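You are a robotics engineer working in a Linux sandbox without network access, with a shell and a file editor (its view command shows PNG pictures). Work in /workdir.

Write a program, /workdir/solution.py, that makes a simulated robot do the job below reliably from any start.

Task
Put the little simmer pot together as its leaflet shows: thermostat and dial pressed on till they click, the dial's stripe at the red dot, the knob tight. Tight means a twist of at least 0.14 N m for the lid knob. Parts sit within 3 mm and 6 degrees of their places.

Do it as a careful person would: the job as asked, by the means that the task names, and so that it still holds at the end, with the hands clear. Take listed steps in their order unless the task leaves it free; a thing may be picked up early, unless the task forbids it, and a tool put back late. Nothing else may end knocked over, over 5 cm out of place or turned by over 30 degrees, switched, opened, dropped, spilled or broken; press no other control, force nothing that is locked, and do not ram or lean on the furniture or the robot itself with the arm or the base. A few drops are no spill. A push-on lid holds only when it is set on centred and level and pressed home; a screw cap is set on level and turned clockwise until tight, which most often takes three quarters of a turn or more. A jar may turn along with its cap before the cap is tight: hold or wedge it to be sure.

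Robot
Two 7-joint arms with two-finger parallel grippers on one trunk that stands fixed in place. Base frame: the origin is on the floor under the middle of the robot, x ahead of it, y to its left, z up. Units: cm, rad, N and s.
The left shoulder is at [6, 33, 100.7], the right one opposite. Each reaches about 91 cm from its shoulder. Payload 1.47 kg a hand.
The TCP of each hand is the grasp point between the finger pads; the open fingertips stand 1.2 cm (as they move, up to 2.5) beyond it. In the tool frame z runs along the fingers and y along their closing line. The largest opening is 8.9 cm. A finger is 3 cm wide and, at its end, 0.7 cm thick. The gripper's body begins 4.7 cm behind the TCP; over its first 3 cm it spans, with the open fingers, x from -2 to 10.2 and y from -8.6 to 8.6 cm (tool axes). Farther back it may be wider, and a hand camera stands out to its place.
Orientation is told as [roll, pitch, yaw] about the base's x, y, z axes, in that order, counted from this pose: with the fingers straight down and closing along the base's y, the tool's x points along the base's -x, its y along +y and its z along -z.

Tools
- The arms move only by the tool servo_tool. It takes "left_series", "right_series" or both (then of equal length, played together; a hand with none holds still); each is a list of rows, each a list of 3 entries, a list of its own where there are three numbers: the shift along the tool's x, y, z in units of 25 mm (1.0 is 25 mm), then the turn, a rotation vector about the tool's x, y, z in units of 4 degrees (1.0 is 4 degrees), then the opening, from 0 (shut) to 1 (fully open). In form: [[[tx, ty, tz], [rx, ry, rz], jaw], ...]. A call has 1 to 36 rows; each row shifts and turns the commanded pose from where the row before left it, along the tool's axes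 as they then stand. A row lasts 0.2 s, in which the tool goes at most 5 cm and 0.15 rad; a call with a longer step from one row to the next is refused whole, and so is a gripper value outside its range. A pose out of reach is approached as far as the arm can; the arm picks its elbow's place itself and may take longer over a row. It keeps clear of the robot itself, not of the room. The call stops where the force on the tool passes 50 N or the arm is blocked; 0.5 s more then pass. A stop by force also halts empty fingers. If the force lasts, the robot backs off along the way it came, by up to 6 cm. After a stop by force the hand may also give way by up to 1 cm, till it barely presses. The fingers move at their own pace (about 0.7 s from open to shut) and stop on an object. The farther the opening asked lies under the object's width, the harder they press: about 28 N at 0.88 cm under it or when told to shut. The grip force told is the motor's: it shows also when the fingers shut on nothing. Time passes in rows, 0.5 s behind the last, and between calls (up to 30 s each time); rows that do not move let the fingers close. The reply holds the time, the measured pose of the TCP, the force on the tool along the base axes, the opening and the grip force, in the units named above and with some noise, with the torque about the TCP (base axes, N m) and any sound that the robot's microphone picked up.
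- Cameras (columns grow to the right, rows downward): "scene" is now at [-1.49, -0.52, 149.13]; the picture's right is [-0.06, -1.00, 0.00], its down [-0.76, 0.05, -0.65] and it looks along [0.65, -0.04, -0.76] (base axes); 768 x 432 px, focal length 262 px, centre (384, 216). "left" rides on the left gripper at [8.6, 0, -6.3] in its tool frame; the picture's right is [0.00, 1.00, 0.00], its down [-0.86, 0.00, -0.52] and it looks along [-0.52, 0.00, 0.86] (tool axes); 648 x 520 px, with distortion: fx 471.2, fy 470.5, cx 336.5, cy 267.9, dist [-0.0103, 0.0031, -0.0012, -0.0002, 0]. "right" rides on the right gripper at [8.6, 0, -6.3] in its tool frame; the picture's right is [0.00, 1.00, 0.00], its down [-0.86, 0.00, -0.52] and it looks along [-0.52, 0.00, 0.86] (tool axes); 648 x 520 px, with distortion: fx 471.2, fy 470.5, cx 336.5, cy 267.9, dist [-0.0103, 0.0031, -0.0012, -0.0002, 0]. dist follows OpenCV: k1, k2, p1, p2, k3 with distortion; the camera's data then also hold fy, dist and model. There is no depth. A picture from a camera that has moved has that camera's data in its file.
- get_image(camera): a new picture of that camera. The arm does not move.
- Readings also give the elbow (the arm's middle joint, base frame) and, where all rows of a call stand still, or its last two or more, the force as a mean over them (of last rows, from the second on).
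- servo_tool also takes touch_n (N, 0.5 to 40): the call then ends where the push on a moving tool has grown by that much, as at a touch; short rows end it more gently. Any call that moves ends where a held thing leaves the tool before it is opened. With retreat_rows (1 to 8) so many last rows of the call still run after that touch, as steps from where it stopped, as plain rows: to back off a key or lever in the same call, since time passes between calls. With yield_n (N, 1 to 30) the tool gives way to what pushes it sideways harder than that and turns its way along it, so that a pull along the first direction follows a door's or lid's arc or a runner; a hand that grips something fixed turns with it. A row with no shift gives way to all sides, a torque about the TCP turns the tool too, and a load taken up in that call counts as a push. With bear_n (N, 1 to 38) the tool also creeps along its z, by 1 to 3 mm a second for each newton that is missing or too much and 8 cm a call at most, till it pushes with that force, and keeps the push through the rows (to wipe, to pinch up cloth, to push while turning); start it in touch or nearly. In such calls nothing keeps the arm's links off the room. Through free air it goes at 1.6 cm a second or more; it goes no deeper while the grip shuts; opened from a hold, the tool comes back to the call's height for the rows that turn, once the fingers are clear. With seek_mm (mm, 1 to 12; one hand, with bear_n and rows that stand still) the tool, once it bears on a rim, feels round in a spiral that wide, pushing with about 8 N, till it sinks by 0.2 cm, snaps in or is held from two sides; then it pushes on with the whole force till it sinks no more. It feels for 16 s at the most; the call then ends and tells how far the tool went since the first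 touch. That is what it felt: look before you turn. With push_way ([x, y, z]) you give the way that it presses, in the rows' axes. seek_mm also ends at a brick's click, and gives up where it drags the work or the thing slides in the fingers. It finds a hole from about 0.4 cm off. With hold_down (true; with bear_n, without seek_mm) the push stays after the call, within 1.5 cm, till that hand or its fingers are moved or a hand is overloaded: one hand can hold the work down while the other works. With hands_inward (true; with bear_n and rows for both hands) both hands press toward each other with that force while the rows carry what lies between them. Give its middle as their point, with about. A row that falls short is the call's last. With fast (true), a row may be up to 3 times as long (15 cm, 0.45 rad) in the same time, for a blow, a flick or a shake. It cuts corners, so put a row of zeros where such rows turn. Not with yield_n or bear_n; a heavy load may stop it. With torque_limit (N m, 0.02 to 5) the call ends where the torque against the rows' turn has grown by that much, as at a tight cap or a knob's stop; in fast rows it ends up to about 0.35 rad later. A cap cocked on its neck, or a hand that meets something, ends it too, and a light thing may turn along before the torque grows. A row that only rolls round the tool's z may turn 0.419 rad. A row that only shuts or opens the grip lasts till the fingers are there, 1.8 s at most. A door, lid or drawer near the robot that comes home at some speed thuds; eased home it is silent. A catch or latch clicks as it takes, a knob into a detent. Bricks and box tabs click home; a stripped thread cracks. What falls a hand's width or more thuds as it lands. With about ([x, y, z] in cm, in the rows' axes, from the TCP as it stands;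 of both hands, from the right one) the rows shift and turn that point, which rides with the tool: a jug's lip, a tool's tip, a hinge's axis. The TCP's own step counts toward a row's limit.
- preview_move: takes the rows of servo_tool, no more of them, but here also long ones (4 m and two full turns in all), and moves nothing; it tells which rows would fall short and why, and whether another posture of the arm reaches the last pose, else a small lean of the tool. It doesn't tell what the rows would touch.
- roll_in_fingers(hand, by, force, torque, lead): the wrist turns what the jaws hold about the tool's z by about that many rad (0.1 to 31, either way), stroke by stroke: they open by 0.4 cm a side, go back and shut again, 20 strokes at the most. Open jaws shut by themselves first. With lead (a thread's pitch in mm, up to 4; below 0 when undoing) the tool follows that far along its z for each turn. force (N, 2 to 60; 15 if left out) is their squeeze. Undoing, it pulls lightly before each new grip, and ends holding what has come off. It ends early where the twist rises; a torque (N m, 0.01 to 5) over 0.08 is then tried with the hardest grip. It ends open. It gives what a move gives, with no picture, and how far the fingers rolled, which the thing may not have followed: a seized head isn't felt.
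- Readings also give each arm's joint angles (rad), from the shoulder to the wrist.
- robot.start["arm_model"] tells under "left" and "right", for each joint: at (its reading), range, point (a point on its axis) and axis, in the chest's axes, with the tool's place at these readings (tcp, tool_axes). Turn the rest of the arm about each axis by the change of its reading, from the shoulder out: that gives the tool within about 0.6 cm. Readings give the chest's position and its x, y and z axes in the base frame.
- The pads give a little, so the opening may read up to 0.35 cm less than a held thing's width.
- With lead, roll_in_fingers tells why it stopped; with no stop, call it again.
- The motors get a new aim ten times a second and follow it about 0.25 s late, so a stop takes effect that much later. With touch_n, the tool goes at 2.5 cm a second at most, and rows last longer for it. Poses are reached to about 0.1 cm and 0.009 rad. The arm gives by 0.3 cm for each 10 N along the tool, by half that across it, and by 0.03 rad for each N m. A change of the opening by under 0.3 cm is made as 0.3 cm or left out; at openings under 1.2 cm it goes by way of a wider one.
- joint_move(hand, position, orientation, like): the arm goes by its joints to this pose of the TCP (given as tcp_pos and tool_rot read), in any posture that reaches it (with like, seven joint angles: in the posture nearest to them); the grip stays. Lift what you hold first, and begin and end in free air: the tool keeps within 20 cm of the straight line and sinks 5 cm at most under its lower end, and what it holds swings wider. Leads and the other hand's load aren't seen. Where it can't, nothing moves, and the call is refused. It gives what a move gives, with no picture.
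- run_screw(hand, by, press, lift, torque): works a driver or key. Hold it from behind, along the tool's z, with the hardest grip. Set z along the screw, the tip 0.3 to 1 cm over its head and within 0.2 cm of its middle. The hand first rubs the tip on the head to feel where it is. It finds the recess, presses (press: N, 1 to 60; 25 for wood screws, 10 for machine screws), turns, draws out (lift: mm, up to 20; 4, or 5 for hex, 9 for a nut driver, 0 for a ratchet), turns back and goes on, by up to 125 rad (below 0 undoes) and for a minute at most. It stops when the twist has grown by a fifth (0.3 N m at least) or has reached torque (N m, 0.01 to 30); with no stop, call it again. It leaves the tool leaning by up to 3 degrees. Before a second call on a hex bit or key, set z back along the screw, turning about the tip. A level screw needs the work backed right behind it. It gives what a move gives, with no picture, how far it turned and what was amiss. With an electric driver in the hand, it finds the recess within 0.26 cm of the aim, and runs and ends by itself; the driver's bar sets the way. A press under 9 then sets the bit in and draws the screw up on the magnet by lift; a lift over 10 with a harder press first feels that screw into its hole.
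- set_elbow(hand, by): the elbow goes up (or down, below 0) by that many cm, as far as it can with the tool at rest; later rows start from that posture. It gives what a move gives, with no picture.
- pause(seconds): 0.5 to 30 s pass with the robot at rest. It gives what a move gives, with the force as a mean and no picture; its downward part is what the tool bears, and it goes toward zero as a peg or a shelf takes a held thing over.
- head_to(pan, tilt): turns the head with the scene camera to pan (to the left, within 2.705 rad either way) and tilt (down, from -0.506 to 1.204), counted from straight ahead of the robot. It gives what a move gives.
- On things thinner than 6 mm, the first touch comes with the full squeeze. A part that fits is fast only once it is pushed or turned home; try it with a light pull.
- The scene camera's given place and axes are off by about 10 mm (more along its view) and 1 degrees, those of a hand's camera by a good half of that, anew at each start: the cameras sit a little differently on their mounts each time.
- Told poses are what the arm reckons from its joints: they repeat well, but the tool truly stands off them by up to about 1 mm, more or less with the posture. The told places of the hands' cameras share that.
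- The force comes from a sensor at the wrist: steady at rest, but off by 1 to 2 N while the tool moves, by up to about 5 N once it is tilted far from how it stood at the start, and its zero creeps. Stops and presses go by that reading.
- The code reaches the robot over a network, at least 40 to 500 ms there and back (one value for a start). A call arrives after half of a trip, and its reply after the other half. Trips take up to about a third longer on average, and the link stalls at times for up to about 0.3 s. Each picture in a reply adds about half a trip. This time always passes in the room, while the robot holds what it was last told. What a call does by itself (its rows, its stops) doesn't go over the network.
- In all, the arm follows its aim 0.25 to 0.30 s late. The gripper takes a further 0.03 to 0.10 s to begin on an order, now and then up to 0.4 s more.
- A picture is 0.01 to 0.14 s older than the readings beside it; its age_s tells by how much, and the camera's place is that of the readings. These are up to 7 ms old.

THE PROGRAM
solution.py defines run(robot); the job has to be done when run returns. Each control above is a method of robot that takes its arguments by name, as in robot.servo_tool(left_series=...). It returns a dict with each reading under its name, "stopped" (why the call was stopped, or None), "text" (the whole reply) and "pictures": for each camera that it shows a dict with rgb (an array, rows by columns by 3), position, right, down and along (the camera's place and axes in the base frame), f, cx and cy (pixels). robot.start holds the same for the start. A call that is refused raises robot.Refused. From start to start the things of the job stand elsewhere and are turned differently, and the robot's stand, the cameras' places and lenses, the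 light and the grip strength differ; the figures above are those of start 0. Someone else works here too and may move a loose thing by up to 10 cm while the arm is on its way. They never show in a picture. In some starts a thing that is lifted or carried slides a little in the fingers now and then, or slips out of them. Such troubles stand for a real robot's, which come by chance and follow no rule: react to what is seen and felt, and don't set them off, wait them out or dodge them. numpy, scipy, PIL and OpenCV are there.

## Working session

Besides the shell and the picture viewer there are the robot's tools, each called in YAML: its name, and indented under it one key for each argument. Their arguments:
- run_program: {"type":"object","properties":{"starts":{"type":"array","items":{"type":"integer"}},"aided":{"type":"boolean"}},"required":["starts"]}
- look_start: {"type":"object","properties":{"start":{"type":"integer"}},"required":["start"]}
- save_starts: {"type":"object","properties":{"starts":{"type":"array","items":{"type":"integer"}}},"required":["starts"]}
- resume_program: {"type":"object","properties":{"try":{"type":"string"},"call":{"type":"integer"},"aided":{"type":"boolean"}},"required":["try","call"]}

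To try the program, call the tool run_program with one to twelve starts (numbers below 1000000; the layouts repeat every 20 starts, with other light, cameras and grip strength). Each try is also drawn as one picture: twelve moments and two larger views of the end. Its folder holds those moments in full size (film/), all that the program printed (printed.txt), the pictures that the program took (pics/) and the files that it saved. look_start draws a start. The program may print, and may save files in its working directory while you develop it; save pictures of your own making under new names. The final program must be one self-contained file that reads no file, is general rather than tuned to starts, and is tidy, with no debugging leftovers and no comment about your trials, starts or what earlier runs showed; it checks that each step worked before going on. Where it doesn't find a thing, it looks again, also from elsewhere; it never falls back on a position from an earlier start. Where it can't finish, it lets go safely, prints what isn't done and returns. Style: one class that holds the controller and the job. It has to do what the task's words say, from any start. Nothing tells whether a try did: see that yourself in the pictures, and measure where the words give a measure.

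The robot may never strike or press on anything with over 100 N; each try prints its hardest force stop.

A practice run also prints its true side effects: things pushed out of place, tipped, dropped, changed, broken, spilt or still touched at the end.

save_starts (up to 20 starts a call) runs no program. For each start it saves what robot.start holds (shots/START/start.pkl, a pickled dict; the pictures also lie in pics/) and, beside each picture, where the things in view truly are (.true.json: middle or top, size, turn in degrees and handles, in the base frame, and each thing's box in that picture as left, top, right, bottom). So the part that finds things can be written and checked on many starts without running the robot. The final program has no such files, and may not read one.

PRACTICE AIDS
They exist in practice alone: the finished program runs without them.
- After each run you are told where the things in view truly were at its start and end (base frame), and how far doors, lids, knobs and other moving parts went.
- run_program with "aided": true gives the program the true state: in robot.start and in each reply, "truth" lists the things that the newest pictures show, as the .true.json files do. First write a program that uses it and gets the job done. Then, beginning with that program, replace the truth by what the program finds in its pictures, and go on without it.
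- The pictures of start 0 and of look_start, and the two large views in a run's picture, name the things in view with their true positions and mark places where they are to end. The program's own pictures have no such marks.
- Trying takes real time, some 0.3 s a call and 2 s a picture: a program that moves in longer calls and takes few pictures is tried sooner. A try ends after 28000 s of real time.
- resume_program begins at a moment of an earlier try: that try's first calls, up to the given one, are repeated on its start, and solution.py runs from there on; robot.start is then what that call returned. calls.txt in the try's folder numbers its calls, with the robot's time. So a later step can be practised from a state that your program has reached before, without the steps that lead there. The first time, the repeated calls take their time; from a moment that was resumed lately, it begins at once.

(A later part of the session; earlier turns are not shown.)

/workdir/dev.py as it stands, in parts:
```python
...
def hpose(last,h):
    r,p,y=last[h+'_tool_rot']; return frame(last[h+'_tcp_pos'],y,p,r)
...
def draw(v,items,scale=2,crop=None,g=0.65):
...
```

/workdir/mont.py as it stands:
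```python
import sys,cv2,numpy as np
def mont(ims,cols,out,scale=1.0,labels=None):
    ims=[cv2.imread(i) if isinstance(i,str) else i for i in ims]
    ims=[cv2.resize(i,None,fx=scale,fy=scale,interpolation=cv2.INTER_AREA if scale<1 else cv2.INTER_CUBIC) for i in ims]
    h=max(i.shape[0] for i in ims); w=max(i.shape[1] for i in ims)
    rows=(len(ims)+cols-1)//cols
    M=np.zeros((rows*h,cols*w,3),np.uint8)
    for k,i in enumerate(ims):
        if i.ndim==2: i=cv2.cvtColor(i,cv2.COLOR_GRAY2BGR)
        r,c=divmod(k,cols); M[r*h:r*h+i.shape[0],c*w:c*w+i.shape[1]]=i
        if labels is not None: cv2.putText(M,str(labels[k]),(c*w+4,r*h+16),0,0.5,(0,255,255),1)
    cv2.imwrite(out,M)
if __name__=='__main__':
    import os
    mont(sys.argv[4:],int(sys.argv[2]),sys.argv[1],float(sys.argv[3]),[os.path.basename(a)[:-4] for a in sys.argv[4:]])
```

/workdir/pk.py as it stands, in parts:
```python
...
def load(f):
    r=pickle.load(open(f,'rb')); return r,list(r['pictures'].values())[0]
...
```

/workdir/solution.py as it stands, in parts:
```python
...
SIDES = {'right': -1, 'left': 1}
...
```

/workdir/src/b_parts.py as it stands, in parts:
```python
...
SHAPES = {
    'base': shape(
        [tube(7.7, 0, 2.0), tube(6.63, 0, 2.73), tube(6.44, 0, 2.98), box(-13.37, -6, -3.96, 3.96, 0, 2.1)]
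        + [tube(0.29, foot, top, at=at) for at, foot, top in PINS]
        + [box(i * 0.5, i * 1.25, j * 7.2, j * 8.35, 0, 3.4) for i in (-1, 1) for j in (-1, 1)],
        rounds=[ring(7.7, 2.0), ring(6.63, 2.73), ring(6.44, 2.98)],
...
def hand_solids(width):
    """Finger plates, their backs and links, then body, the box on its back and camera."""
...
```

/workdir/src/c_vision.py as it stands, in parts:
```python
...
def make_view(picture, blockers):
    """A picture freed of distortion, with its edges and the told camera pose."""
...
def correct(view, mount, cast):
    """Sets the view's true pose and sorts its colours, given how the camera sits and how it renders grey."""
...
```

run_program:
  starts: [7]
  aided: true

```text
start 7: the program ran to its end; ended at 640 s after 368 calls; force stops 0; side effects: none; picture: runs/010_start7/film.png
truly, at the start (base frame, cm): simmer pot base middle [48.8, 0.2, 76.8], turned -90.0 degrees; gold heat shield middle [55.1, 39.6, 74.7], turned -89.0 degrees; ceramic spacer middle [41.3, 22.9, 74.9], turned -10.0 degrees; ceramic spacer middle [38.4, 17.9, 74.9], turned 4.0 degrees; ceramic spacer middle [30.0, 15.8, 74.9], turned 14.0 degrees; grey heating plate middle [35.3, 37.0, 75.0], turned 152.0 degrees; white pot shell middle [55.1, 20.9, 79.1], turned -8.0 degrees; black side handle middle [32.0, -12.3, 75.0], turned -98.0 degrees; black side handle middle [32.6, 9.3, 75.0], turned 2.0 degrees; little crock middle [54.7, -18.6, 78.0], turned -81.0 degrees; little glass lid middle [51.2, -39.4, 76.4], turned -10.0 degrees; blue thermostat middle [38.9, 12.7, 75.0], turned 74.0 degrees; lid knob middle [38.0, -24.9, 75.3], turned -122.0 degrees; orange dial middle [40.1, -31.9, 74.9], turned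 67.0 degrees
truly, at the end (base frame, cm): simmer pot base middle [48.8, 0.3, 76.8], turned -90.0 degrees; grey heating plate middle [51.7, 0.3, 80.0], turned 150.0 degrees; white pot shell middle [51.6, 0.2, 81.3], turned -90.0 degrees; black side handle middle [51.6, -8.8, 84.9], turned -90.0 degrees; black side handle middle [51.7, 9.2, 84.9], turned 90.0 degrees; little crock middle [51.3, 0.1, 83.7], turned -71.0 degrees; little glass lid middle [51.7, 0.4, 89.9], turned -1.0 degrees; lid knob middle [51.5, 0.3, 93.0], turned -125.0 degrees; orange dial middle [41.9, 0.3, 77.2], turned -91.0 degrees
l changed by as much as was asked; the commanded pose now lies on the row's line, as far along as the tool got"}
[322 t569] lowered crock touch rel base [ 0.06  0.06  6.37 -0.17 -0.09 14.02] F [ 0.4  0.  -2.5] w 2.05
[325 t572] plan lid ('right', 'cost 2.6', 'at', array([ 51.28, -39.47]), 's0.91', 'yaw 2.36>2.34 tilt 0.15>0.15', 'err [ 0.08 -0.07 -0.01] 0.0') 0.6s
[327 t575] plan lid ('right', 'cost 2.6', 'at', array([ 51.26, -39.39]), 's0.91', 'yaw 2.47>2.60 tilt 0.15>0.15', 'err [ 0.06  0.01 -0.01] 0.0') 0.6s
[339 t596] im 45 hold lid 0.8667155908120588 w 2.16 [-0.1   0.02 -0.12  0.27 -0.06 -0.6 ] err [0.01 0.02 0.07] 0.0
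[339 t596] im 45 host crock 0.18370323539419817 [-0.03 -0.01 -0.01 -0.   -0.    0.  ] err [ 0.36  0.16 -0.05] 0.0
[343 t601] servo_tool {'touch_n': 4} STOP stopped in row 8 (right hand): the force on the tool changed by as much as was asked; the commanded pose now lies on the row's line, as far along as the tool got [ 51.56   0.26  93.04 -11.39   2.9  148.84] F [-0.2  0.   0.4] w 2.16 {"right joints allow a turn about the tool's z of": [1.745, -4.538], 'stopped in row 8 (right hand)': "the force on the tool changed by as much as was asked; the commanded pose now lies on the row's line, as far along as the tool got"}
[343 t601] lowered lid touch rel base [ 0.04  0.09 13.64  0.32 -0.37 13.31] F [-0.2  0.   0.4] w 2.16
[346 t604] plan knob ('right', 'cost 1.4', 'at', array([ 38.06, -24.98]), 's0.80', 'yaw 2.68>2.59 tilt 0.00>0.00', 'err [ 0.06 -0.08 -0.01] 0.0') 0.6s
[348 t606] plan knob ('right', 'cost 1.4', 'at', array([ 38.05, -24.82]), 's0.68', 'yaw 2.69>2.59 tilt 0.00>0.00', 'err [ 0.05  0.08 -0.01] 0.0') 0.5s
[360 t628] im 47 hold knob 0.6439685187476316 w 3.16 [-0.01  0.07 -0.06  0.52  0.19  0.41] err [ 0.05 -0.    0.02] 0.0
[360 t628] im 47 host lid 0.31582776227166204 [ 0.    0.11 -0.01 -0.   -0.01  0.  ] err [0.13 0.06 0.14] 0.0
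[364 t633] servo_tool {'touch_n': 4} STOP stopped in row 5 (right hand): the force on the tool changed by as much as was asked; the commanded pose now lies on the row's line, as far along as the tool got [ 51.64   0.35  95.66  -0.04   1.29 148.39] F [-0.2  0.4  0.1] w 3.16 {"right joints allow a turn about the tool's z of": [1.92, -4.363], 'stopped in row 5 (right hand)': "the force on the tool changed by as much as was asked; the commanded pose now lies on the row's line, as far along as the tool got"}
[364 t633] lowered knob touch rel base [ 0.02  0.15 18.03 -0.35  0.02 -1.19] F [-0.2  0.4  0.1] w 3.16
```

```bash
cd /workdir; cat > show.sh <<'E'
sed -e "s/{\"\(left\|right\) joints allow.*//" -e 's/the force on the tool changed by as much as was asked; the commanded pose now lies on the row.s line, as far along as the tool got/touch/' -e "s/array(//g; s/[',()]//g" -e 's/\(0\.[0-9][0-9]\)[0-9]\{6,\}/\1/g' $1/printed.txt | grep -v "STOP stopped in row [0-9]* [a-z]* hand: touch" | cut -c1-${2:-230}
E
bash show.sh runs/010_start7; grep -i -c click runs/010_start7/printed.txt; grep -i click runs/010_start7/printed.txt | cut -c1-900
```

```text
[28 t46] area [ 25.92  88.67 -49.15  50.85] leaflet [68.67  3.6  73.99  0.    0.   -4.58] missing [] [right [ 0.57 -0.36 -0.67  0.1  -0.22 -0.45] [-0.01  0.03] dtype=float32 left [-0.3  -0.55 -0.06  0.34 -0.12 -0.01] [-0.01  0.04]
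[28 t46] base5200.75 lid51-390.91 handle3390.85 spacer41230.84 spacer30160.83 crock55-190.82 spacer39180.80 knob38-250.75 shell55210.74 thermostat3811L0.73 shield55390.70 handle32-120.68 plate35370.68 dial40-320.67
[28 t46] plan dial right cost 3.2 at [ 40.11 -32.03] s0.67 yaw 2.24>-0.52 tilt 0.00>0.00 err [ 0.01 -0.13 -0.01] 1.3 0.6s
[31 t78] plan dial right cost 2.6 at [ 40.12 -31.87] s0.71 yaw 2.21>-0.52 tilt 0.00>0.00 err [ 0.02  0.03 -0.01] -0.6 0.5s
[43 t100] im 15 hold dial 0.59 w 2.75 [-0.08 -0.08  0.13 -0.08 -0.5  -3.2 ] err [ 0.23  0.03 -0.08] -1.1
[43 t100] im 15 host base 0.69 [ 0.1   0.22  0.02  0.01 -0.   -0.31] err [0.07 0.12 0.01] -0.1
[47 t105] lowered dial touch rel base [  -9.65   -0.02    2.98   -0.3     0.04 -179.93] F [-0.1 -0.1  0.1] w 2.75
[48 t109] lowered dial free rel base [ -9.65  -0.     1.91  -0.5    0.16 179.96] F [-5.2 -7.  20.3] w 2.75
[51 t114] plan shield left cost 3.5 at [55.04 39.5 ] s0.70 yaw 1.34>1.31 tilt 0.00>0.00 err [-0.06 -0.1  -0.01] 1.0 0.6s
[54 t118] plan shield left cost 2.9 at [55.19 39.53] s0.72 yaw 1.34>1.31 tilt 0.00>0.00 err [ 0.09 -0.07 -0.01] 1.0 0.7s
the shield is not in the fingers as it should be
[64 t135] plan shield left cost 3.4 at [62.86 36.98] s0.73 yaw -2.56>-2.62 tilt 0.00>0.00 err [ 0.06 -0.12 -0.01] 0.2 0.5s
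[66 t139] plan shield left cost 3.2 at [62.71 36.95] s0.78 yaw -2.56>-2.62 tilt 0.00>0.00 err [-0.09 -0.15 -0.01] 0.2 0.5s
[76 t156] joint_move {hand: left} STOP stopped left hand: the held thing left the tool; the commanded pose is now the measured one [  66.06   32.14   90.07   -0.22   -0.07 -146.79] F [-0.5 -0.3  0. ] w 0.0 {heard: thud stopped lef
stopped left hand: the held thing left the tool; the commanded pose is now the measured one
[78 t159] plan shield left cost 3.3 at [62.95 36.62] s0.76 yaw 2.16>2.09 tilt 0.00>0.00 err [-0.05 -0.18 -0.01] 0.9 0.6s
[80 t161] plan shield left cost 3.5 at [63.01 36.7 ] s0.74 yaw 2.68>2.62 tilt 0.00>0.00 err [ 0.01 -0.1  -0.01] 0.8 0.6s
[82 t164] plan shield left cost 3.4 at [63.02 36.66] s0.75 yaw 2.68>2.62 tilt 0.00>0.00 err [ 0.02 -0.14 -0.01] 0.8 0.6s
[94 t183] im 22 hold shield 0.77 w 0.35 [ 0.02 -0.15 -0.07 -0.92 -0.29  0.72] err [ 0.08 -0.08  0.07] 0.7
[94 t183] im 22 host base 0.23 [-0.06 -0.05  0.01 -0.   -0.   -0.  ] err [0.01 0.07 0.02] -0.1
[98 t190] lowered shield touch rel base [ -0.03  -0.03   2.99  -0.03  -0.16 119.9 ] F [-0.4 -0.6  0.6] w 0.35
[101 t194] plan thermostat None 0.6s
[101 t194] plan thermostat left cost 4.4 at [38.48 11.46] s0.73 yaw -1.86>-2.62 tilt 0.35>0.92 err [-0.06  0.   -0.02] 0.0 2.2s
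[103 t199] plan thermostat left cost 3.9 at [38.42 11.29] s0.70 yaw -1.84>-2.62 tilt 0.35>0.92 err [-0.13 -0.16 -0.02] 0.0 2.2s
[114 t227] lowered thermostat touch rel base [-8.9  12.03  0.13 -4.75 16.96 29.84] F [-0.4  0.2  0.4] w 1.97
[117 t231] plan thermostat left cost 2.4 at [42.71 12.27] s0.70 yaw 2.88>3.14 tilt 0.00>0.00 err [ 4.17  0.82 -1.01] 0.0 0.6s
[119 t235] plan thermostat left cost 2.2 at [42.48 12.03] s0.67 yaw 2.89>3.14 tilt 0.00>0.00 err [-0.02 -0.07 -0.01] 0.0 0.7s
[131 t254] im 25 hold thermostat 0.75 w 1.97 [-0.11 -0.03  0.04 -0.   -0.55  0.06] err [ 0.03 -0.15 -0.01] 0.0
[131 t254] im 25 host base 0.71 [-0.17 -0.11 -0.01  0.02  0.01  0.11] err [-0.16 -0.14  0.01] 0.1
[135 t259] lowered thermostat touch rel base [ 0.02  0.01  3.98 -0.   -0.37 44.99] F [-0.1  0.2  0. ] w 1.97
[136 t263] servo_tool {touch_n: 28}   [  51.78    0.26   80.21   -0.36   -0.81 -179.91] F [-5.   6.  17.6] w 1.97 
[136 t263] lowered thermostat free rel base [ 0.18  0.01  2.81  0.02 -0.32 45.17] F [-5.   6.  17.6] w 1.97
[139 t267] plan spacer left cost 2.7 at [38.32 17.74] s0.77 yaw 2.64>-3.14 tilt 0.00>0.00 err [-0.08 -0.16 -0.01] 0.0 0.6s
[141 t269] plan spacer left cost 2.6 at [38.41 17.75] s0.71 yaw 2.65>-3.14 tilt 0.00>0.00 err [ 0.01 -0.15 -0.01] 0.0 0.5s
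[153 t289] im 27 hold spacer 0.53 w 1.57 [-0.16 -0.07  0.04  0.1   0.3  -0.22] err [ 0.03 -0.07  0.08] 0.0
[153 t289] im 27 host base 0.68 [ 0.01 -0.04  0.    0.    0.   -0.03] err [-0.15 -0.18  0.01] 0.0
[157 t295] lowered spacer touch rel base [ 3.63 -0.03  3.2   0.03  0.01 30.16] F [0.1 0.5 0.6] w 1.51
[160 t299] plan spacer left cost 3.9 at [30.17 15.63] s0.71 yaw -1.88>2.09 tilt 0.15>0.15 err [ 0.17 -0.17 -0.01] 0.0 1.0s
[162 t302] plan spacer left cost 3.6 at [29.96 15.73] s0.82 yaw -1.88>2.09 tilt 0.15>0.15 err [-0.04 -0.07 -0.01] 0.0 0.8s
[174 t324] im 29 hold spacer 0.53 w 1.57 [ 0.05  0.18 -0.03 -0.1   0.33 -0.78] err [ 0.01 -0.1   0.02] 0.0
[174 t324] im 29 host base 0.75 [ 0.04  0.01 -0.01 -0.01 -0.07  0.04] err [-0.11 -0.17  0.  ] 0.1
[176 t329] lowered spacer touch rel base [  -1.77    3.08    3.14   -0.14   -0.07 -135.74] F [0.  0.4 0.7] w 1.51
[179 t333] plan spacer left cost 5.1 at [41.24 22.76] s0.76 yaw 1.82>1.05 tilt 0.45>0.45 err [-0.06 -0.14 -0.01] 0.0 1.9s
[181 t337] plan spacer left cost 5.0 at [41.25 22.78] s0.82 yaw 1.81>1.05 tilt 0.45>0.45 err [-0.05 -0.12 -0.01] 0.0 1.9s
[193 t359] im 31 hold spacer 0.62 w 1.49 [ 0.08 -0.05 -0.02  0.02 -0.04 -0.01] err [ 0.   -0.17  0.01] 0.0
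[193 t359] im 31 host base 0.70 [-0.07  0.    0.02  0.01  0.05  0.11] err [-0.17 -0.17  0.03] 0.2
[197 t366] lowered spacer touch rel base [ -1.78  -3.07   3.16  -0.23   0.25 -45.1 ] F [0.  0.5 0.8] w 1.49
[200 t370] plan plate left cost 2.0 at [35.25 36.72] s0.61 yaw 2.66>2.62 tilt 0.00>0.00 err [-0.05 -0.28 -0.01] 0.5 0.5s
[202 t373] plan plate left cost 1.7 at [35.43 36.9 ] s0.68 yaw 2.65>2.62 tilt 0.00>0.00 err [ 0.13 -0.1  -0.01] 0.0 0.5s
[214 t392] im 33 hold plate 0.68 w 0.43 [-0.    0.05 -0.19  1.04 -0.62  0.95] err [-0.01 -0.14  0.03] 0.2
[214 t392] im 33 host base 0.73 [ 0.06 -0.   -0.    0.    0.01  0.  ] err [-0.11 -0.17  0.02] 0.2
[218 t398] lowered plate touch rel base [0.01 0.05 4.91 0.06 0.15 0.04] F [ 0.   0.2 -1.7] w 0.43
[221 t401] plan shell left cost 1.4 at [54.95 20.76] s0.74 yaw 2.49>1.05 tilt 0.00>0.00 err [-0.15 -0.14 -0.01] 0.4 0.4s
[223 t403] plan shell left cost 1.3 at [55.   20.82] s0.68 yaw 2.49>1.05 tilt 0.00>0.00 err [-0.1  -0.08 -0.01] 0.7 0.4s
[235 t422] im 35 hold shell 0.70 w 0.43 [-0.03  0.14 -0.16  0.46 -0.25  0.59] err [-0.02 -0.12  0.1 ] 1.4
[235 t422] im 35 host base 0.79 [0.05 0.04 0.01 0.   0.01 0.04] err [-0.06 -0.13  0.03] 0.2
[239 t429] lowered shell touch rel base [-0.01  0.08  2.86 -0.09 -0.16 90.06] F [ 0.  -0.1 -1.4] w 0.43
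[242 t432] plan handle left cost 1.9 at [32.76  9.09] s0.89 yaw 0.05>1.57 tilt 0.00>0.00 err [ 0.16 -0.21 -0.01] 0.8 0.4s
[244 t435] plan handle left cost 1.7 at [32.52  9.16] s0.83 yaw 0.05>1.57 tilt 0.00>0.00 err [-0.08 -0.14 -0.01] 0.6 0.5s
[256 t456] im 37 hold handle 0.73 w 4.21 [ 0.09  0.03 -0.07 -0.25  0.43  0.47] err [ 0.03 -0.06 -0.02] 0.5
[256 t456] im 37 host shell 0.46 [-0.09 -0.03  0.01  0.   -0.01  0.22] err [ 0.07 -0.12 -0.16] 0.4
[260 t462] lowered handle touch rel base [-0.04  8.93  9.83  0.3   0.22 90.27] F [0.  0.2 1.1] w 4.21
[263 t465] plan handle left cost 1.7 at [ 32.2  -12.38] s0.65 yaw 1.44>1.58 tilt 0.00>0.00 err [ 0.2  -0.08 -0.01] 0.5 0.4s
[265 t467] plan handle left cost 1.7 at [ 32.08 -12.45] s0.81 yaw 1.44>1.58 tilt 0.00>0.00 err [ 0.08 -0.15 -0.01] 0.7 0.4s
joint_move was refused: it found no way there; nothing moved
[277 t495] lowered handle touch rel base [-11.97 -12.06  -0.04  -0.14  -0.29 -97.43] F [-0.1  0.   0.5] w 4.21
[280 t499] plan handle left cost 1.7 at [ 39.64 -11.83] s0.81 yaw 1.44>1.58 tilt 0.00>0.00 err [ 7.64  0.47 -0.01] 0.7 0.5s
[282 t501] plan handle right cost 2.0 at [ 39.72 -11.95] s0.75 yaw 1.46>1.58 tilt 0.00>0.00 err [ 0.02 -0.15 -0.01] 0.8 0.5s
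[285 t509] plan handle right cost 1.4 at [ 39.77 -11.73] s0.79 yaw 1.46>1.58 tilt 0.00>0.00 err [ 0.07  0.07 -0.01] 0.4 0.5s
[297 t529] im 41 hold handle 0.80 w 4.21 [ 0.11 -0.08  0.03 -0.09 -0.85  0.94] err [ 0.04 -0.07  0.08] 0.4
[297 t529] im 41 host shell 0.57 [ 0.11  0.04  0.02 -0.02  0.03 -0.48] err [ 0.03 -0.01 -0.15] -0.0
[301 t535] lowered handle touch rel base [ -0.06  -9.03   9.88   0.13   0.1  -89.99] F [0.7 0.  0.7] w 4.21
[304 t539] plan crock right cost 1.5 at [ 54.66 -18.57] s0.82 yaw 1.61>1.83 tilt 0.00>0.00 err [-0.04  0.03 -0.01] 0.0 0.6s
[306 t541] plan crock right cost 1.5 at [ 54.73 -18.48] s0.81 yaw 1.67>1.83 tilt 0.00>0.00 err [ 0.03  0.12 -0.01] 0.0 0.6s
[318 t561] im 43 hold crock 0.35 w 2.05 [ 0.01  0.15 -0.01  2.08  0.4  -1.05] err [0.4  0.18 1.61] 0.0
[318 t561] im 43 host shell 0.67 [ 0.08 -0.06 -0.   -0.    0.01 -0.  ] err [ 0.09  0.07 -0.15] -0.0
[322 t569] lowered crock touch rel base [ 0.06  0.06  6.37 -0.17 -0.09 14.02] F [ 0.4  0.  -2.5] w 2.05
[325 t572] plan lid right cost 2.6 at [ 51.28 -39.47] s0.91 yaw 2.36>2.34 tilt 0.15>0.15 err [ 0.08 -0.07 -0.01] 0.0 0.6s
[327 t575] plan lid right cost 2.6 at [ 51.26 -39.39] s0.91 yaw 2.47>2.60 tilt 0.15>0.15 err [ 0.06  0.01 -0.01] 0.0 0.6s
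[339 t596] im 45 hold lid 0.86 w 2.16 [-0.1   0.02 -0.12  0.27 -0.06 -0.6 ] err [0.01 0.02 0.07] 0.0
[339 t596] im 45 host crock 0.18 [-0.03 -0.01 -0.01 -0.   -0.    0.  ] err [ 0.36  0.16 -0.05] 0.0
[343 t601] lowered lid touch rel base [ 0.04  0.09 13.64  0.32 -0.37 13.31] F [-0.2  0.   0.4] w 2.16
[346 t604] plan knob right cost 1.4 at [ 38.06 -24.98] s0.80 yaw 2.68>2.59 tilt 0.00>0.00 err [ 0.06 -0.08 -0.01] 0.0 0.6s
[348 t606] plan knob right cost 1.4 at [ 38.05 -24.82] s0.68 yaw 2.69>2.59 tilt 0.00>0.00 err [ 0.05  0.08 -0.01] 0.0 0.5s
[360 t628] im 47 hold knob 0.64 w 3.16 [-0.01  0.07 -0.06  0.52  0.19  0.41] err [ 0.05 -0.    0.02] 0.0
[360 t628] im 47 host lid 0.31 [ 0.    0.11 -0.01 -0.   -0.01  0.  ] err [0.13 0.06 0.14] 0.0
[364 t633] lowered knob touch rel base [ 0.02  0.15 18.03 -0.35  0.02 -1.19] F [-0.2  0.4  0.1] w 3.16
0
```

View /workdir/runs/010_start7/film.png

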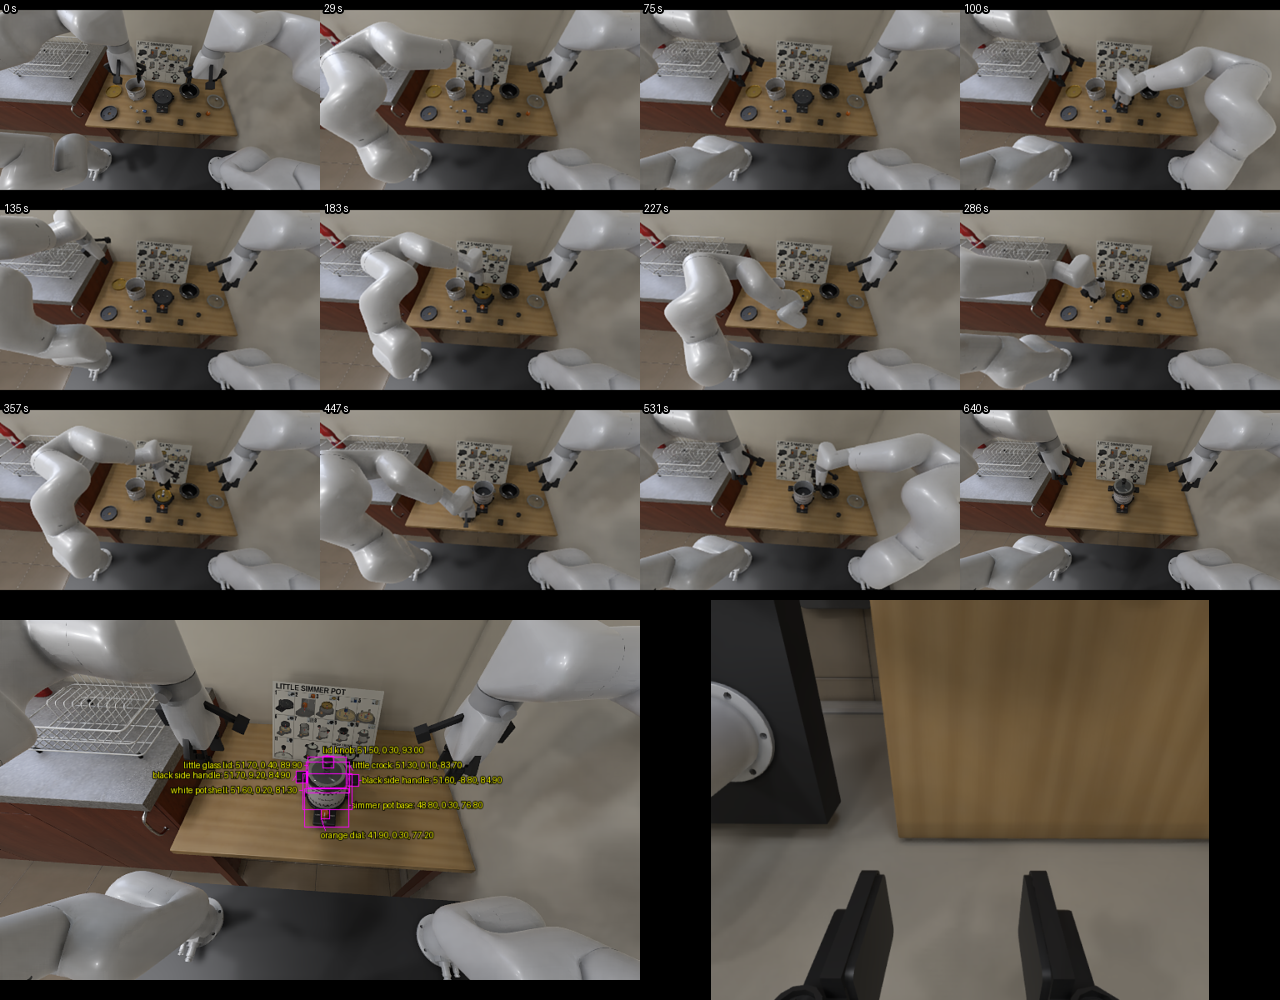

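```bash
cd /workdir; grep -o "^\[[0-9]* t[0-9]*\]\|'heard': [^,]*" runs/010_start7/printed.txt | grep -B1 heard; sed -n 1,3p runs/010_start7/calls.txt | cut -c1-300; sed -n '44,50p;64,78p' runs/010_start7/calls.txt | cut -c1-200; grep '^\[136' runs/010_start7/printed.txt
```

```text
[76 t156]
'heard': 'thud'
--
[136 t263]
'heard': 'snap'}
1 2.0 s joint_move
2 4.4 s joint_move
3 4.5 s get_image
44 101.6 s servo_tool
45 102.4 s servo_tool
46 103.3 s servo_tool
47 105.3 s servo_tool
48 108.8 s servo_tool
49 110.6 s servo_tool
50 112.0 s servo_tool
64 135.3 s get_image
65 139.3 s joint_move
66 139.4 s get_image
67 141.2 s servo_tool
68 142.0 s servo_tool
69 148.6 s servo_tool
70 149.5 s servo_tool
71 150.3 s servo_tool
72 151.2 s servo_tool
73 152.2 s servo_tool
74 153.5 s servo_tool
75 155.5 s servo_tool
76 156.3 s joint_move
77 159.1 s joint_move
78 159.2 s get_image
[136 t263] servo_tool {'touch_n': 28}   [  51.78    0.26   80.21   -0.36   -0.81 -179.91] F [-5.   6.  17.6] w 1.97 {"left joints allow a turn about the tool's z of": [4.189, -2.967], 'heard': 'snap'}
[136 t263] lowered thermostat free rel base [ 0.18  0.01  2.81  0.02 -0.32 45.17] F [-5.   6.  17.6] w 1.97
```

```bash
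cd /workdir; cat >> dev.py <<'E'
def loadd(f):
    r=pickle.load(open(f,'rb')); h,p=list(r['pictures'].items())[0]; H=hpose(r['last'],h); w=r['last'][h+'_width']
    v=correct(make_view(p,[(hand_solids(w)[:8],H)]),*r['cameras'][h]); v.hand,v.H,v.w,v.r,v.truth,v.file=h,H,w,r,r['truth'],f
    v.held=[(k,H@r['hold']) for k,P,s,fit_,held in r['things'] if held]; v.things=[(k,P) for k,P,s,fit_,held in r['things'] if not held]; return v
def imf(d,n): return glob.glob(f'runs/{d}*/im{n:03d}_*.pkl')[0]
def overlay(v,scale=1):
    A=v.held+v.things; return draw(v,[(k,P,[(SHAPES[a].solids,b) for a,b in A if b is not P]) for k,P in A],scale)
E
python3 - <<'E'
from dev import *
mont([overlay(loadd(imf('010',n))) for n in (15,22,27,33,35,37,43,45,47)],3,'v/a.png',0.85)
E
```

```text
(no output)
```

View /workdir/v/a.png

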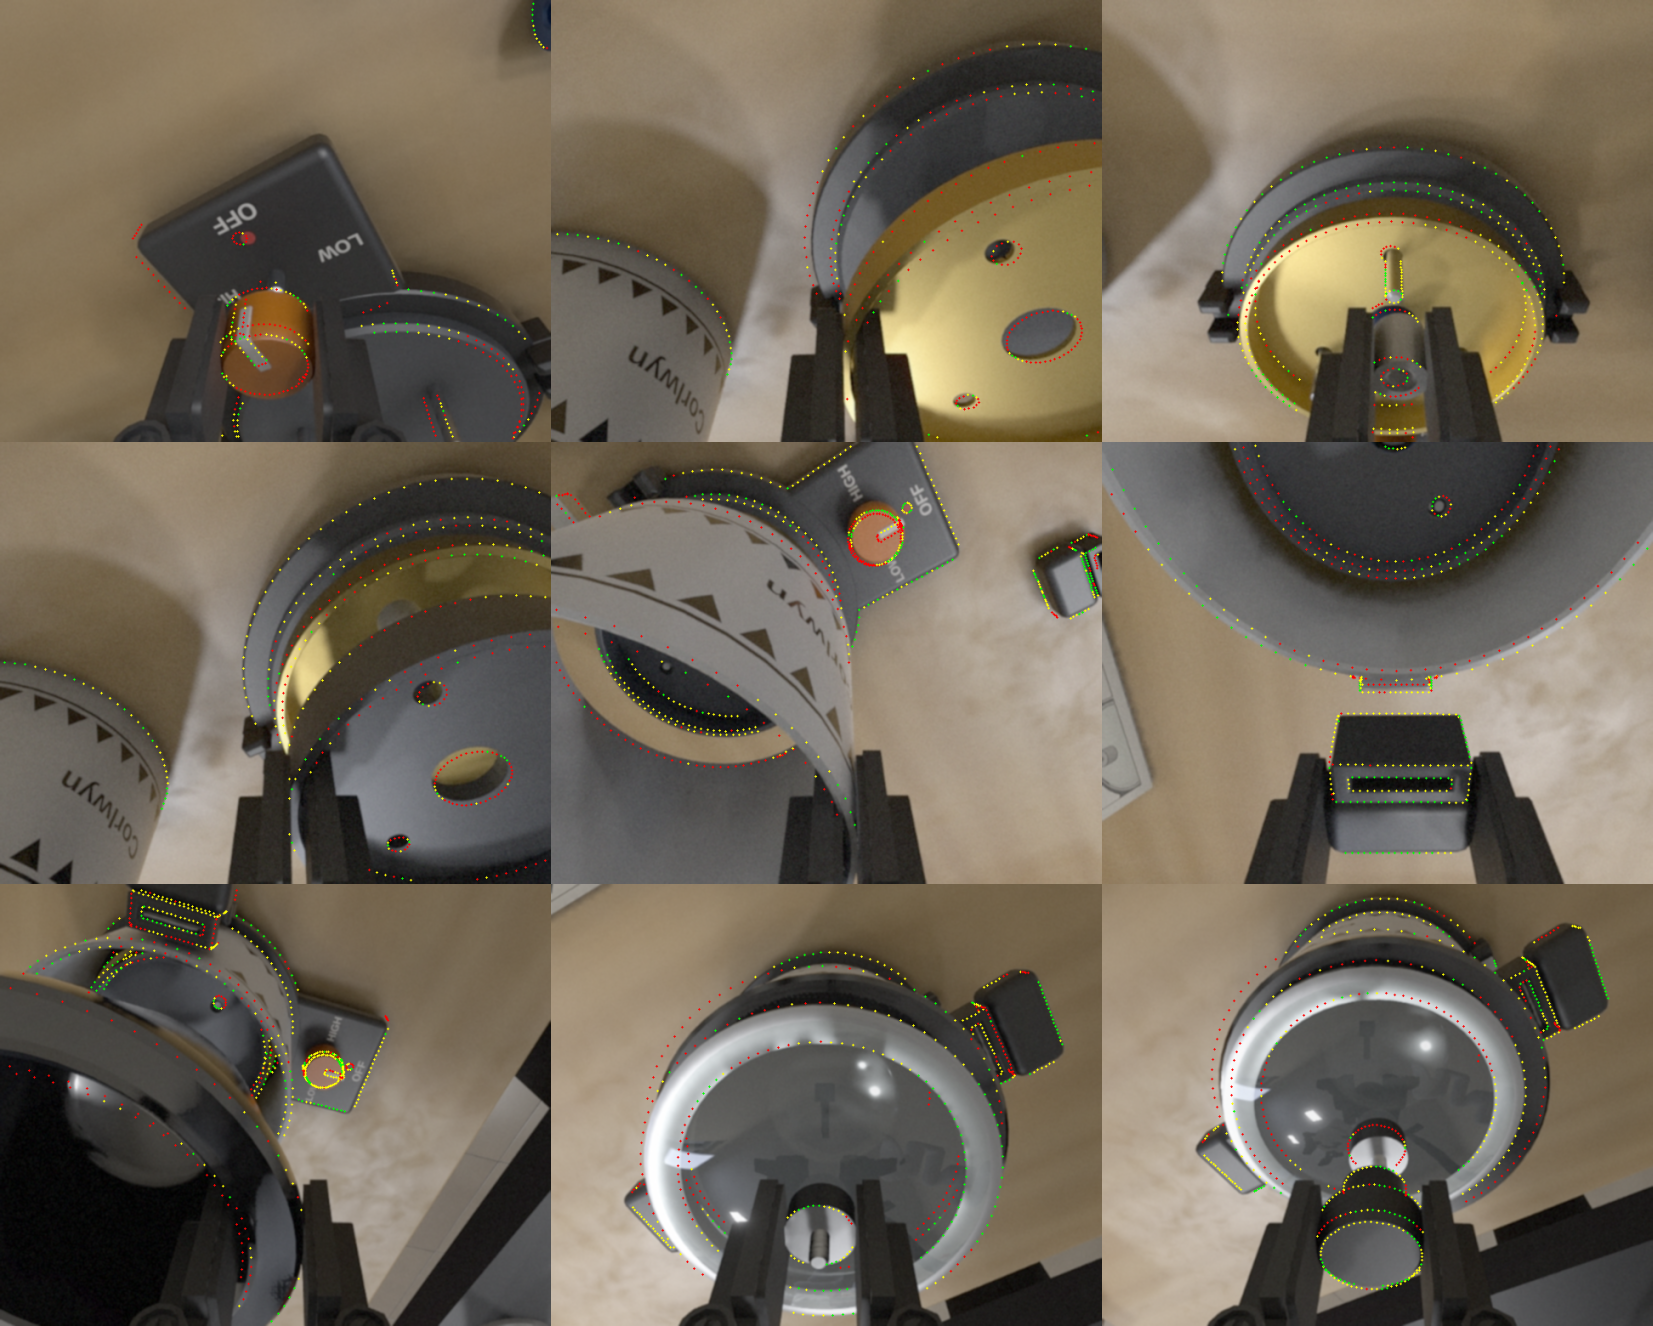

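```bash
cd /workdir; cat > x1.py <<'E'
import numpy as np
def run(robot):
    h='right'
    def go(rows,**k):
        r=robot.servo_tool(**{h+'_series':rows},**k); print(r[h+'_tcp_pos'],r[h+'_tool_rot'],r[h+'_force'],r[h+'_ft_torque'],r[h+'_width'],r.get('heard'),(r['stopped'] or '')[:60]); return r
    print([k for k in robot.start])
    for i in range(6):
        r=go([[[0,0,0.04],[0,0,0],0]]+[[[0,0,0],[0,0,0],0]]*3)
        if r[h+'_force'][2]>38: break
    print(r['text'])
    go([[[0,0,-0.1],[0,0,0],0]]*3)
    go([[[0,0,0],[0,0,0],0.5]]); go([[[0,0,-0.5],[0,0,0],0.5]]*4)
    print(robot.get_image(camera=h)['truth'])
E
cp x1.py solution.py
python3 - <<'E'
from dev import *
for d in ('010','009_start20','009_start33'):
  for h in SIDES:
    A=[];b=[];Rs=[]
    for f in sorted(glob.glob(f'runs/{d}*/im*_{h}*.pkl')):
        r=pickle.load(open(f,'rb')); p=r['pictures'][h]; H=hpose(r['last'],h)
        A.append(np.c_[H[:3,:3],np.eye(3)]); b.append(np.array(p['position'])-H[:3,3]); Rs.append(H[:3,:3].T@np.c_[p['right'],p['down'],p['along']])
    A,b=np.vstack(A),np.concatenate(b); x=np.linalg.lstsq(A,b)[0]; res=(A@x-b).reshape(-1,3)
    R=Rotation.from_matrix(Rs); print(d,h,np.round(x,3).tolist(),res.std(0)*10,abs(res).max()*10,np.degrees(R.mean().as_rotvec()),np.degrees((R*R.mean().inv()).as_rotvec()).std(0))
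print(p['position'],p['right'])
E
```

```text
010 right [-8.631, 0.007, 6.361, 0.006, 0.075, -0.102] [0.3  0.17 0.28] 0.7441631490719924 [109.69 109.67  30.56] [0.07 0.06 0.04]
010 left [-8.626, -0.005, 6.303, -0.053, -0.121, -0.034] [0.26 0.29 0.45] 1.9352559299879069 [109.69 109.68  30.56] [0.08 0.06 0.06]
009_start20 right [-8.638, 0.014, 6.355, 0.014, -0.063, -0.09] [0.21 0.31 0.14] 0.510067390950163 [109.6  109.81  30.63] [0.07 0.07 0.05]
009_start20 left [-8.608, -0.0, 6.259, -0.035, 0.081, 0.034] [0.24 0.15 0.44] 1.0078512094315517 [109.6  109.8   30.57] [0.09 0.11 0.08]
009_start33 right [-8.643, 0.001, 6.381, -0.014, 0.076, -0.08] [0.41 0.4  0.38] 0.8033061221444893 [109.74 109.74  30.61] [0.11 0.11 0.07]
009_start33 left [-8.633, 0.006, 6.421, 0.035, -0.145, -0.127] [0.33 0.22 0.36] 0.9423257386590222 [109.67 109.71  30.61] [0.04 0.05 0.06]
[42.72 12.64 96.29] [-0.66  0.75  0.  ]
```

resume_program:
  try: "010_start7"
  call: 48
  aided: true

```text
start 7: the program ran to its end; ended at 122 s after 10 calls; force stops 0; side effects: none; picture: runs/011_start7/film.png
truly, at the start (base frame, cm): simmer pot base middle [48.8, 0.2, 76.8], turned -90.0 degrees; gold heat shield middle [55.1, 39.6, 74.7], turned -89.0 degrees; ceramic spacer middle [41.3, 22.9, 74.9], turned -10.0 degrees; ceramic spacer middle [38.4, 17.9, 74.9], turned 4.0 degrees; ceramic spacer middle [30.0, 15.8, 74.9], turned 14.0 degrees; grey heating plate middle [35.3, 37.0, 75.0], turned 152.0 degrees; white pot shell middle [55.1, 20.9, 79.1], turned -8.0 degrees; black side handle middle [32.0, -12.3, 75.0], turned -98.0 degrees; black side handle middle [32.6, 9.3, 75.0], turned 2.0 degrees; little crock middle [54.7, -18.6, 78.0], turned -81.0 degrees; little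 glass lid middle [51.2, -39.4, 76.4], turned -10.0 degrees; blue thermostat middle [38.9, 12.7, 75.0], turned 74.0 degrees; lid knob middle [38.0, -24.9, 75.3], turned -122.0 degrees; orange dial middle [40.1, -31.9, 74.9], turned 67.0 degrees
truly, at the end (base frame, cm): simmer pot base middle [48.8, 0.3, 76.8], turned -90.0 degrees; gold heat shield middle [55.1, 39.6, 74.7], turned -89.0 degrees; ceramic spacer middle [41.3, 22.9, 74.9], turned -10.0 degrees; ceramic spacer middle [38.4, 17.9, 74.9], turned 4.0 degrees; ceramic spacer middle [30.0, 15.8, 74.9], turned 14.0 degrees; grey heating plate middle [35.3, 37.0, 75.0], turned 152.0 degrees; white pot shell middle [55.1, 20.9, 79.1], turned -8.0 degrees; black side handle middle [32.0, -12.3, 75.0], turned -98.0 degrees; black side handle middle [32.6, 9.3, 75.0], turned 2.0 degrees; little crock middle [54.7, -18.6, 78.0], turned -81.0 degrees; little glass lid middle [51.2, -39.4, 76.4], turned -10.0 degrees; blue thermostat middle [38.9, 12.7, 75.0], turned 74.0 degrees; lid knob middle [38.0, -24.9, 75.3], turned -122.0 degrees; orange dial middle [41.9, 0.3, 77.2], turned -91.0 degrees; simmer pot leaflet middle [78.0, 2.6, 87.3], turned -95.0 degrees
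5.585, -1.92]
chest position: [-0.07, -0.02, 100.69]
chest axes: [[1.0, 0.0, 0.0007], [0.0, 1.0, 0.0003], [-0.0007, -0.0003, 1.0]]
head pan, tilt: [0.08, 0.958]
[42.01, 0.3, 78.72] [0.005, -0.009, -0.47] [-3.3, -5.8, 16.6] [-0.13, 0.44, -0.01] 2.75 None 
[41.98, 0.31, 78.78] [0.005, -0.009, -0.47] [0.0, 0.1, 0.1] [-0.01, 0.0, -0.02] 4.48 pop 
[41.74, 0.33, 82.86] [0.01, -0.016, -0.47] [0.0, -0.1, -0.1] [0.01, 0.01, -0.02] 4.48 None 
[{'name': 'simmer pot base', 'centre': [48.8, 0.3, 76.8], 'size': [16.8, 21.1, 5.6], 'yaw': -90.0, 'tilt': 0, 'foot_top_z': [74.0, 79.6]}, {'name': 'gold heat shield', 'centre': [55.1, 39.6, 74.7], 'size': [12.2, 12.0, 1.5], 'yaw': -89.0, 'tilt': 0, 'foot_top_z': [74.0, 75.5]}, {'name': 'ceramic spacer', 'centre': [41.3, 22.9, 74.9], 'size': [1.6, 1.6, 1.8], 'yaw': -10.0, 'tilt': 0, 'foot_top_z': [74.0, 75.8]}, {'name': 'ceramic spacer', 'centre': [38.4, 17.9, 74.9], 'size': [1.6, 1.6, 1.8], 'yaw': 4.0, 'tilt': 0, 'foot_top_z': [74.0, 75.8]}, {'name': 'ceramic spacer', 'centre': [30.0, 15.8, 74.9], 'size': [1.6, 1.6, 1.8], 'yaw': 14.0, 'tilt': 0, 'foot_top_z': [74.0, 75.8]}, {'name': 'grey heating plate', 'centre': [35.3, 37.0, 75.0], 'size': [11.2, 11.0, 2.1], 'yaw': 152.0, 'tilt': 0, 'foot_top_z': [74.0, 76.1]}, {'name': 'white pot shell', 'centre': [55.1, 20.9, 79.1], 'size': [17.1, 14.0, 10.3], 'yaw': -8.0, 'tilt': 0, 'foot_top_z': [74.0, 84.3]}, {'name': 'black side handle', 'centre': [32.0, -12.3, 75.0], 'size': [3.7, 4.2, 2.0], 'yaw': -98.0, 'tilt': 0, 'foot_top_z': [74.0, 76.0]}, {'name': 'black side handle', 'centre': [32.6, 9.3, 75.0], 'size': [3.7, 4.2, 2.0], 'yaw': 2.0, 'tilt': 0, 'foot_top_z': [74.0, 76.0]}, {'name': 'little crock', 'centre': [54.7, -18.6, 78.0], 'size': [14.8, 14.8, 8.0], 'yaw': -81.0, 'tilt': 0, 'foot_top_z': [74.0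, 82.0]}, {'name': 'little glass lid', 'centre': [51.2, -39.4, 76.4], 'size': [12.8, 12.8, 4.8], 'yaw': -10.0, 'tilt': 0, 'foot_top_z': [74.0, 78.8]}, {'name': 'blue thermostat', 'centre': [38.9, 12.7, 75.0], 'size': [2.0, 2.0, 2.6], 'yaw': 74.0, 'tilt': 90, 'foot_top_z': [74.0, 76.0]}, {'name': 'lid knob', 'centre': [38.0, -24.9, 75.3], 'size': [3.2, 3.2, 2.7], 'yaw': -122.0, 'tilt': 0, 'foot_top_z': [74.0, 76.7]}, {'name': 'orange dial', 'centre': [41.9, 0.3, 77.2], 'size': [2.8, 2.8, 1.8], 'yaw': -91.0, 'tilt': 0, 'foot_top_z': [76.3, 78.1]}, {'name': 'simmer pot leaflet', 'centre': [78.0, 2.6, 87.3], 'size': [42.0, 19.3, 26.5], 'yaw': -95.0, 'tilt': 0, 'foot_top_z': [74.0, 100.5]}]
```

```bash
cd /workdir; cut -c1-400 runs/011_start7/printed.txt | head -24; sed -n '40,52p' runs/010_start7/calls.txt; ls runs/010_start7 | head -5;  ls runs/011_start7
```

```text
['stopped', 'text', 't', 'left_tcp_pos', 'left_tool_rot', 'left_force', 'left_ft_torque', 'left_width', 'left_finger_force', 'left_joint angles', 'left_elbow', 'right_tcp_pos', 'right_tool_rot', 'right_force', 'right_ft_torque', 'right_width', 'right_finger_force', 'right_joint angles', 'right_elbow', "right joints allow a turn about the tool's z of", 'chest position', 'chest axes', 'head pan, til
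[41.99, 0.31, 78.75] [0.007, -0.014, -0.47] [-6.0, -7.8, 22.6] [-0.23, 0.29, 0.01] 2.75 None 
[42.0, 0.31, 78.74] [0.007, -0.014, -0.47] [-6.9, -8.5, 24.8] [-0.25, 0.34, 0.0] 2.75 None 
[42.0, 0.31, 78.74] [0.005, -0.014, -0.47] [-7.5, -9.2, 26.8] [-0.28, 0.38, 0.0] 2.75 None 
[42.0, 0.3, 78.72] [0.005, -0.009, -0.47] [-8.1, -10.2, 29.0] [-0.22, 0.51, -0.04] 2.75 snap 
[42.01, 0.3, 78.72] [0.005, -0.009, -0.47] [-8.7, -10.8, 31.0] [-0.27, 0.56, -0.02] 2.75 None 
[42.01, 0.3, 78.72] [0.005, -0.009, -0.47] [-9.3, -11.7, 33.0] [-0.27, 0.59, -0.01] 2.75 None 
t: 117.5
left_tcp_pos: [35.95, 26.93, 110.01]
left_tool_rot: [0.0, -0.002, 1.569]
left_force: [-0.2, -0.1, 0.1]
left_mean force: [-0.18, 0.14, 0.27]
left_ft_torque: [0.02, -0.02, 0.0]
left_width: 8.88
left_finger_force: 0.2
left_joint angles: [0.209, -0.572, -0.007, 2.18, -0.005, 1.536, -1.368]
left_elbow: [-5.2, 35.39, 128.2]
right_tcp_pos: [42.01, 0.3, 78.72]
right_tool_rot: [0.005, -0.009, -0.47]
right_force: [-9.3, -11.7, 33.0]
right_mean force: [-9.4, -11.65, 33.03]
right_ft_torque: [-0.27, 0.59, -0.01]
right_width: 2.75
right_finger_force: 27.7
40 94.8 s servo_tool
41 98.8 s joint_move
42 100.3 s servo_tool
43 100.4 s get_image
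44 101.6 s servo_tool
45 102.4 s servo_tool
46 103.3 s servo_tool
47 105.3 s servo_tool
48 108.8 s servo_tool
49 110.6 s servo_tool
50 112.0 s servo_tool
51 113.6 s servo_tool
52 116.1 s joint_move
calls.txt
film
film.png
im001_right.pkl
im002_right.pkl
calls.txt
film
film.png
pics
printed.txt
solution.py
```

```bash
cd /workdir; cat > x1.py <<'E'
import numpy as np
def run(robot):
    h='right'
    def go(rows,**k):
        r=robot.servo_tool(**{h+'_series':rows},**k); print(r[h+'_tcp_pos'],r[h+'_tool_rot'],r[h+'_force'],r[h+'_ft_torque'],r[h+'_width'],r.get('heard'),(r['stopped'] or '')[:60]); return r
    def tr(): print([(t['centre'],t['tilt'],t['yaw'],t['foot_top_z']) for t in robot.get_image(camera=h)['truth'] if 'dial' in t['name']])
    tr()
    for i in range(22):
        r=go([[[0,0,0.04],[0,0,0],0]]+[[[0,0,0],[0,0,0],0]]*2)
        if i%4==3: tr()
        if r[h+'_force'][2]>12: break
    tr()
    go([[[0,0,-0.1],[0,0,0],0]]*1)
    go([[[0,0,0],[0,0,0],0.5]]); go([[[0,0,-0.4],[0,0,0],0.5]]*3); tr()
    go([[[0,0,0],[0,0,0],0]]); go([[[0,0,0.06],[0,0,0],0]]*20,touch_n=3)
    for i in range(14):
        r=go([[[0,0,0.05],[0,0,0],0]]+[[[0,0,0],[0,0,0],0]]*2)
        if r[h+'_force'][2]>38: break
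    go([[[0,0,-0.4],[0,0,0],0]]*6); go([[[0,0,0],[0,0,0],0.6]]); tr()
E
cp x1.py solution.py
```

```text
(no output)
```

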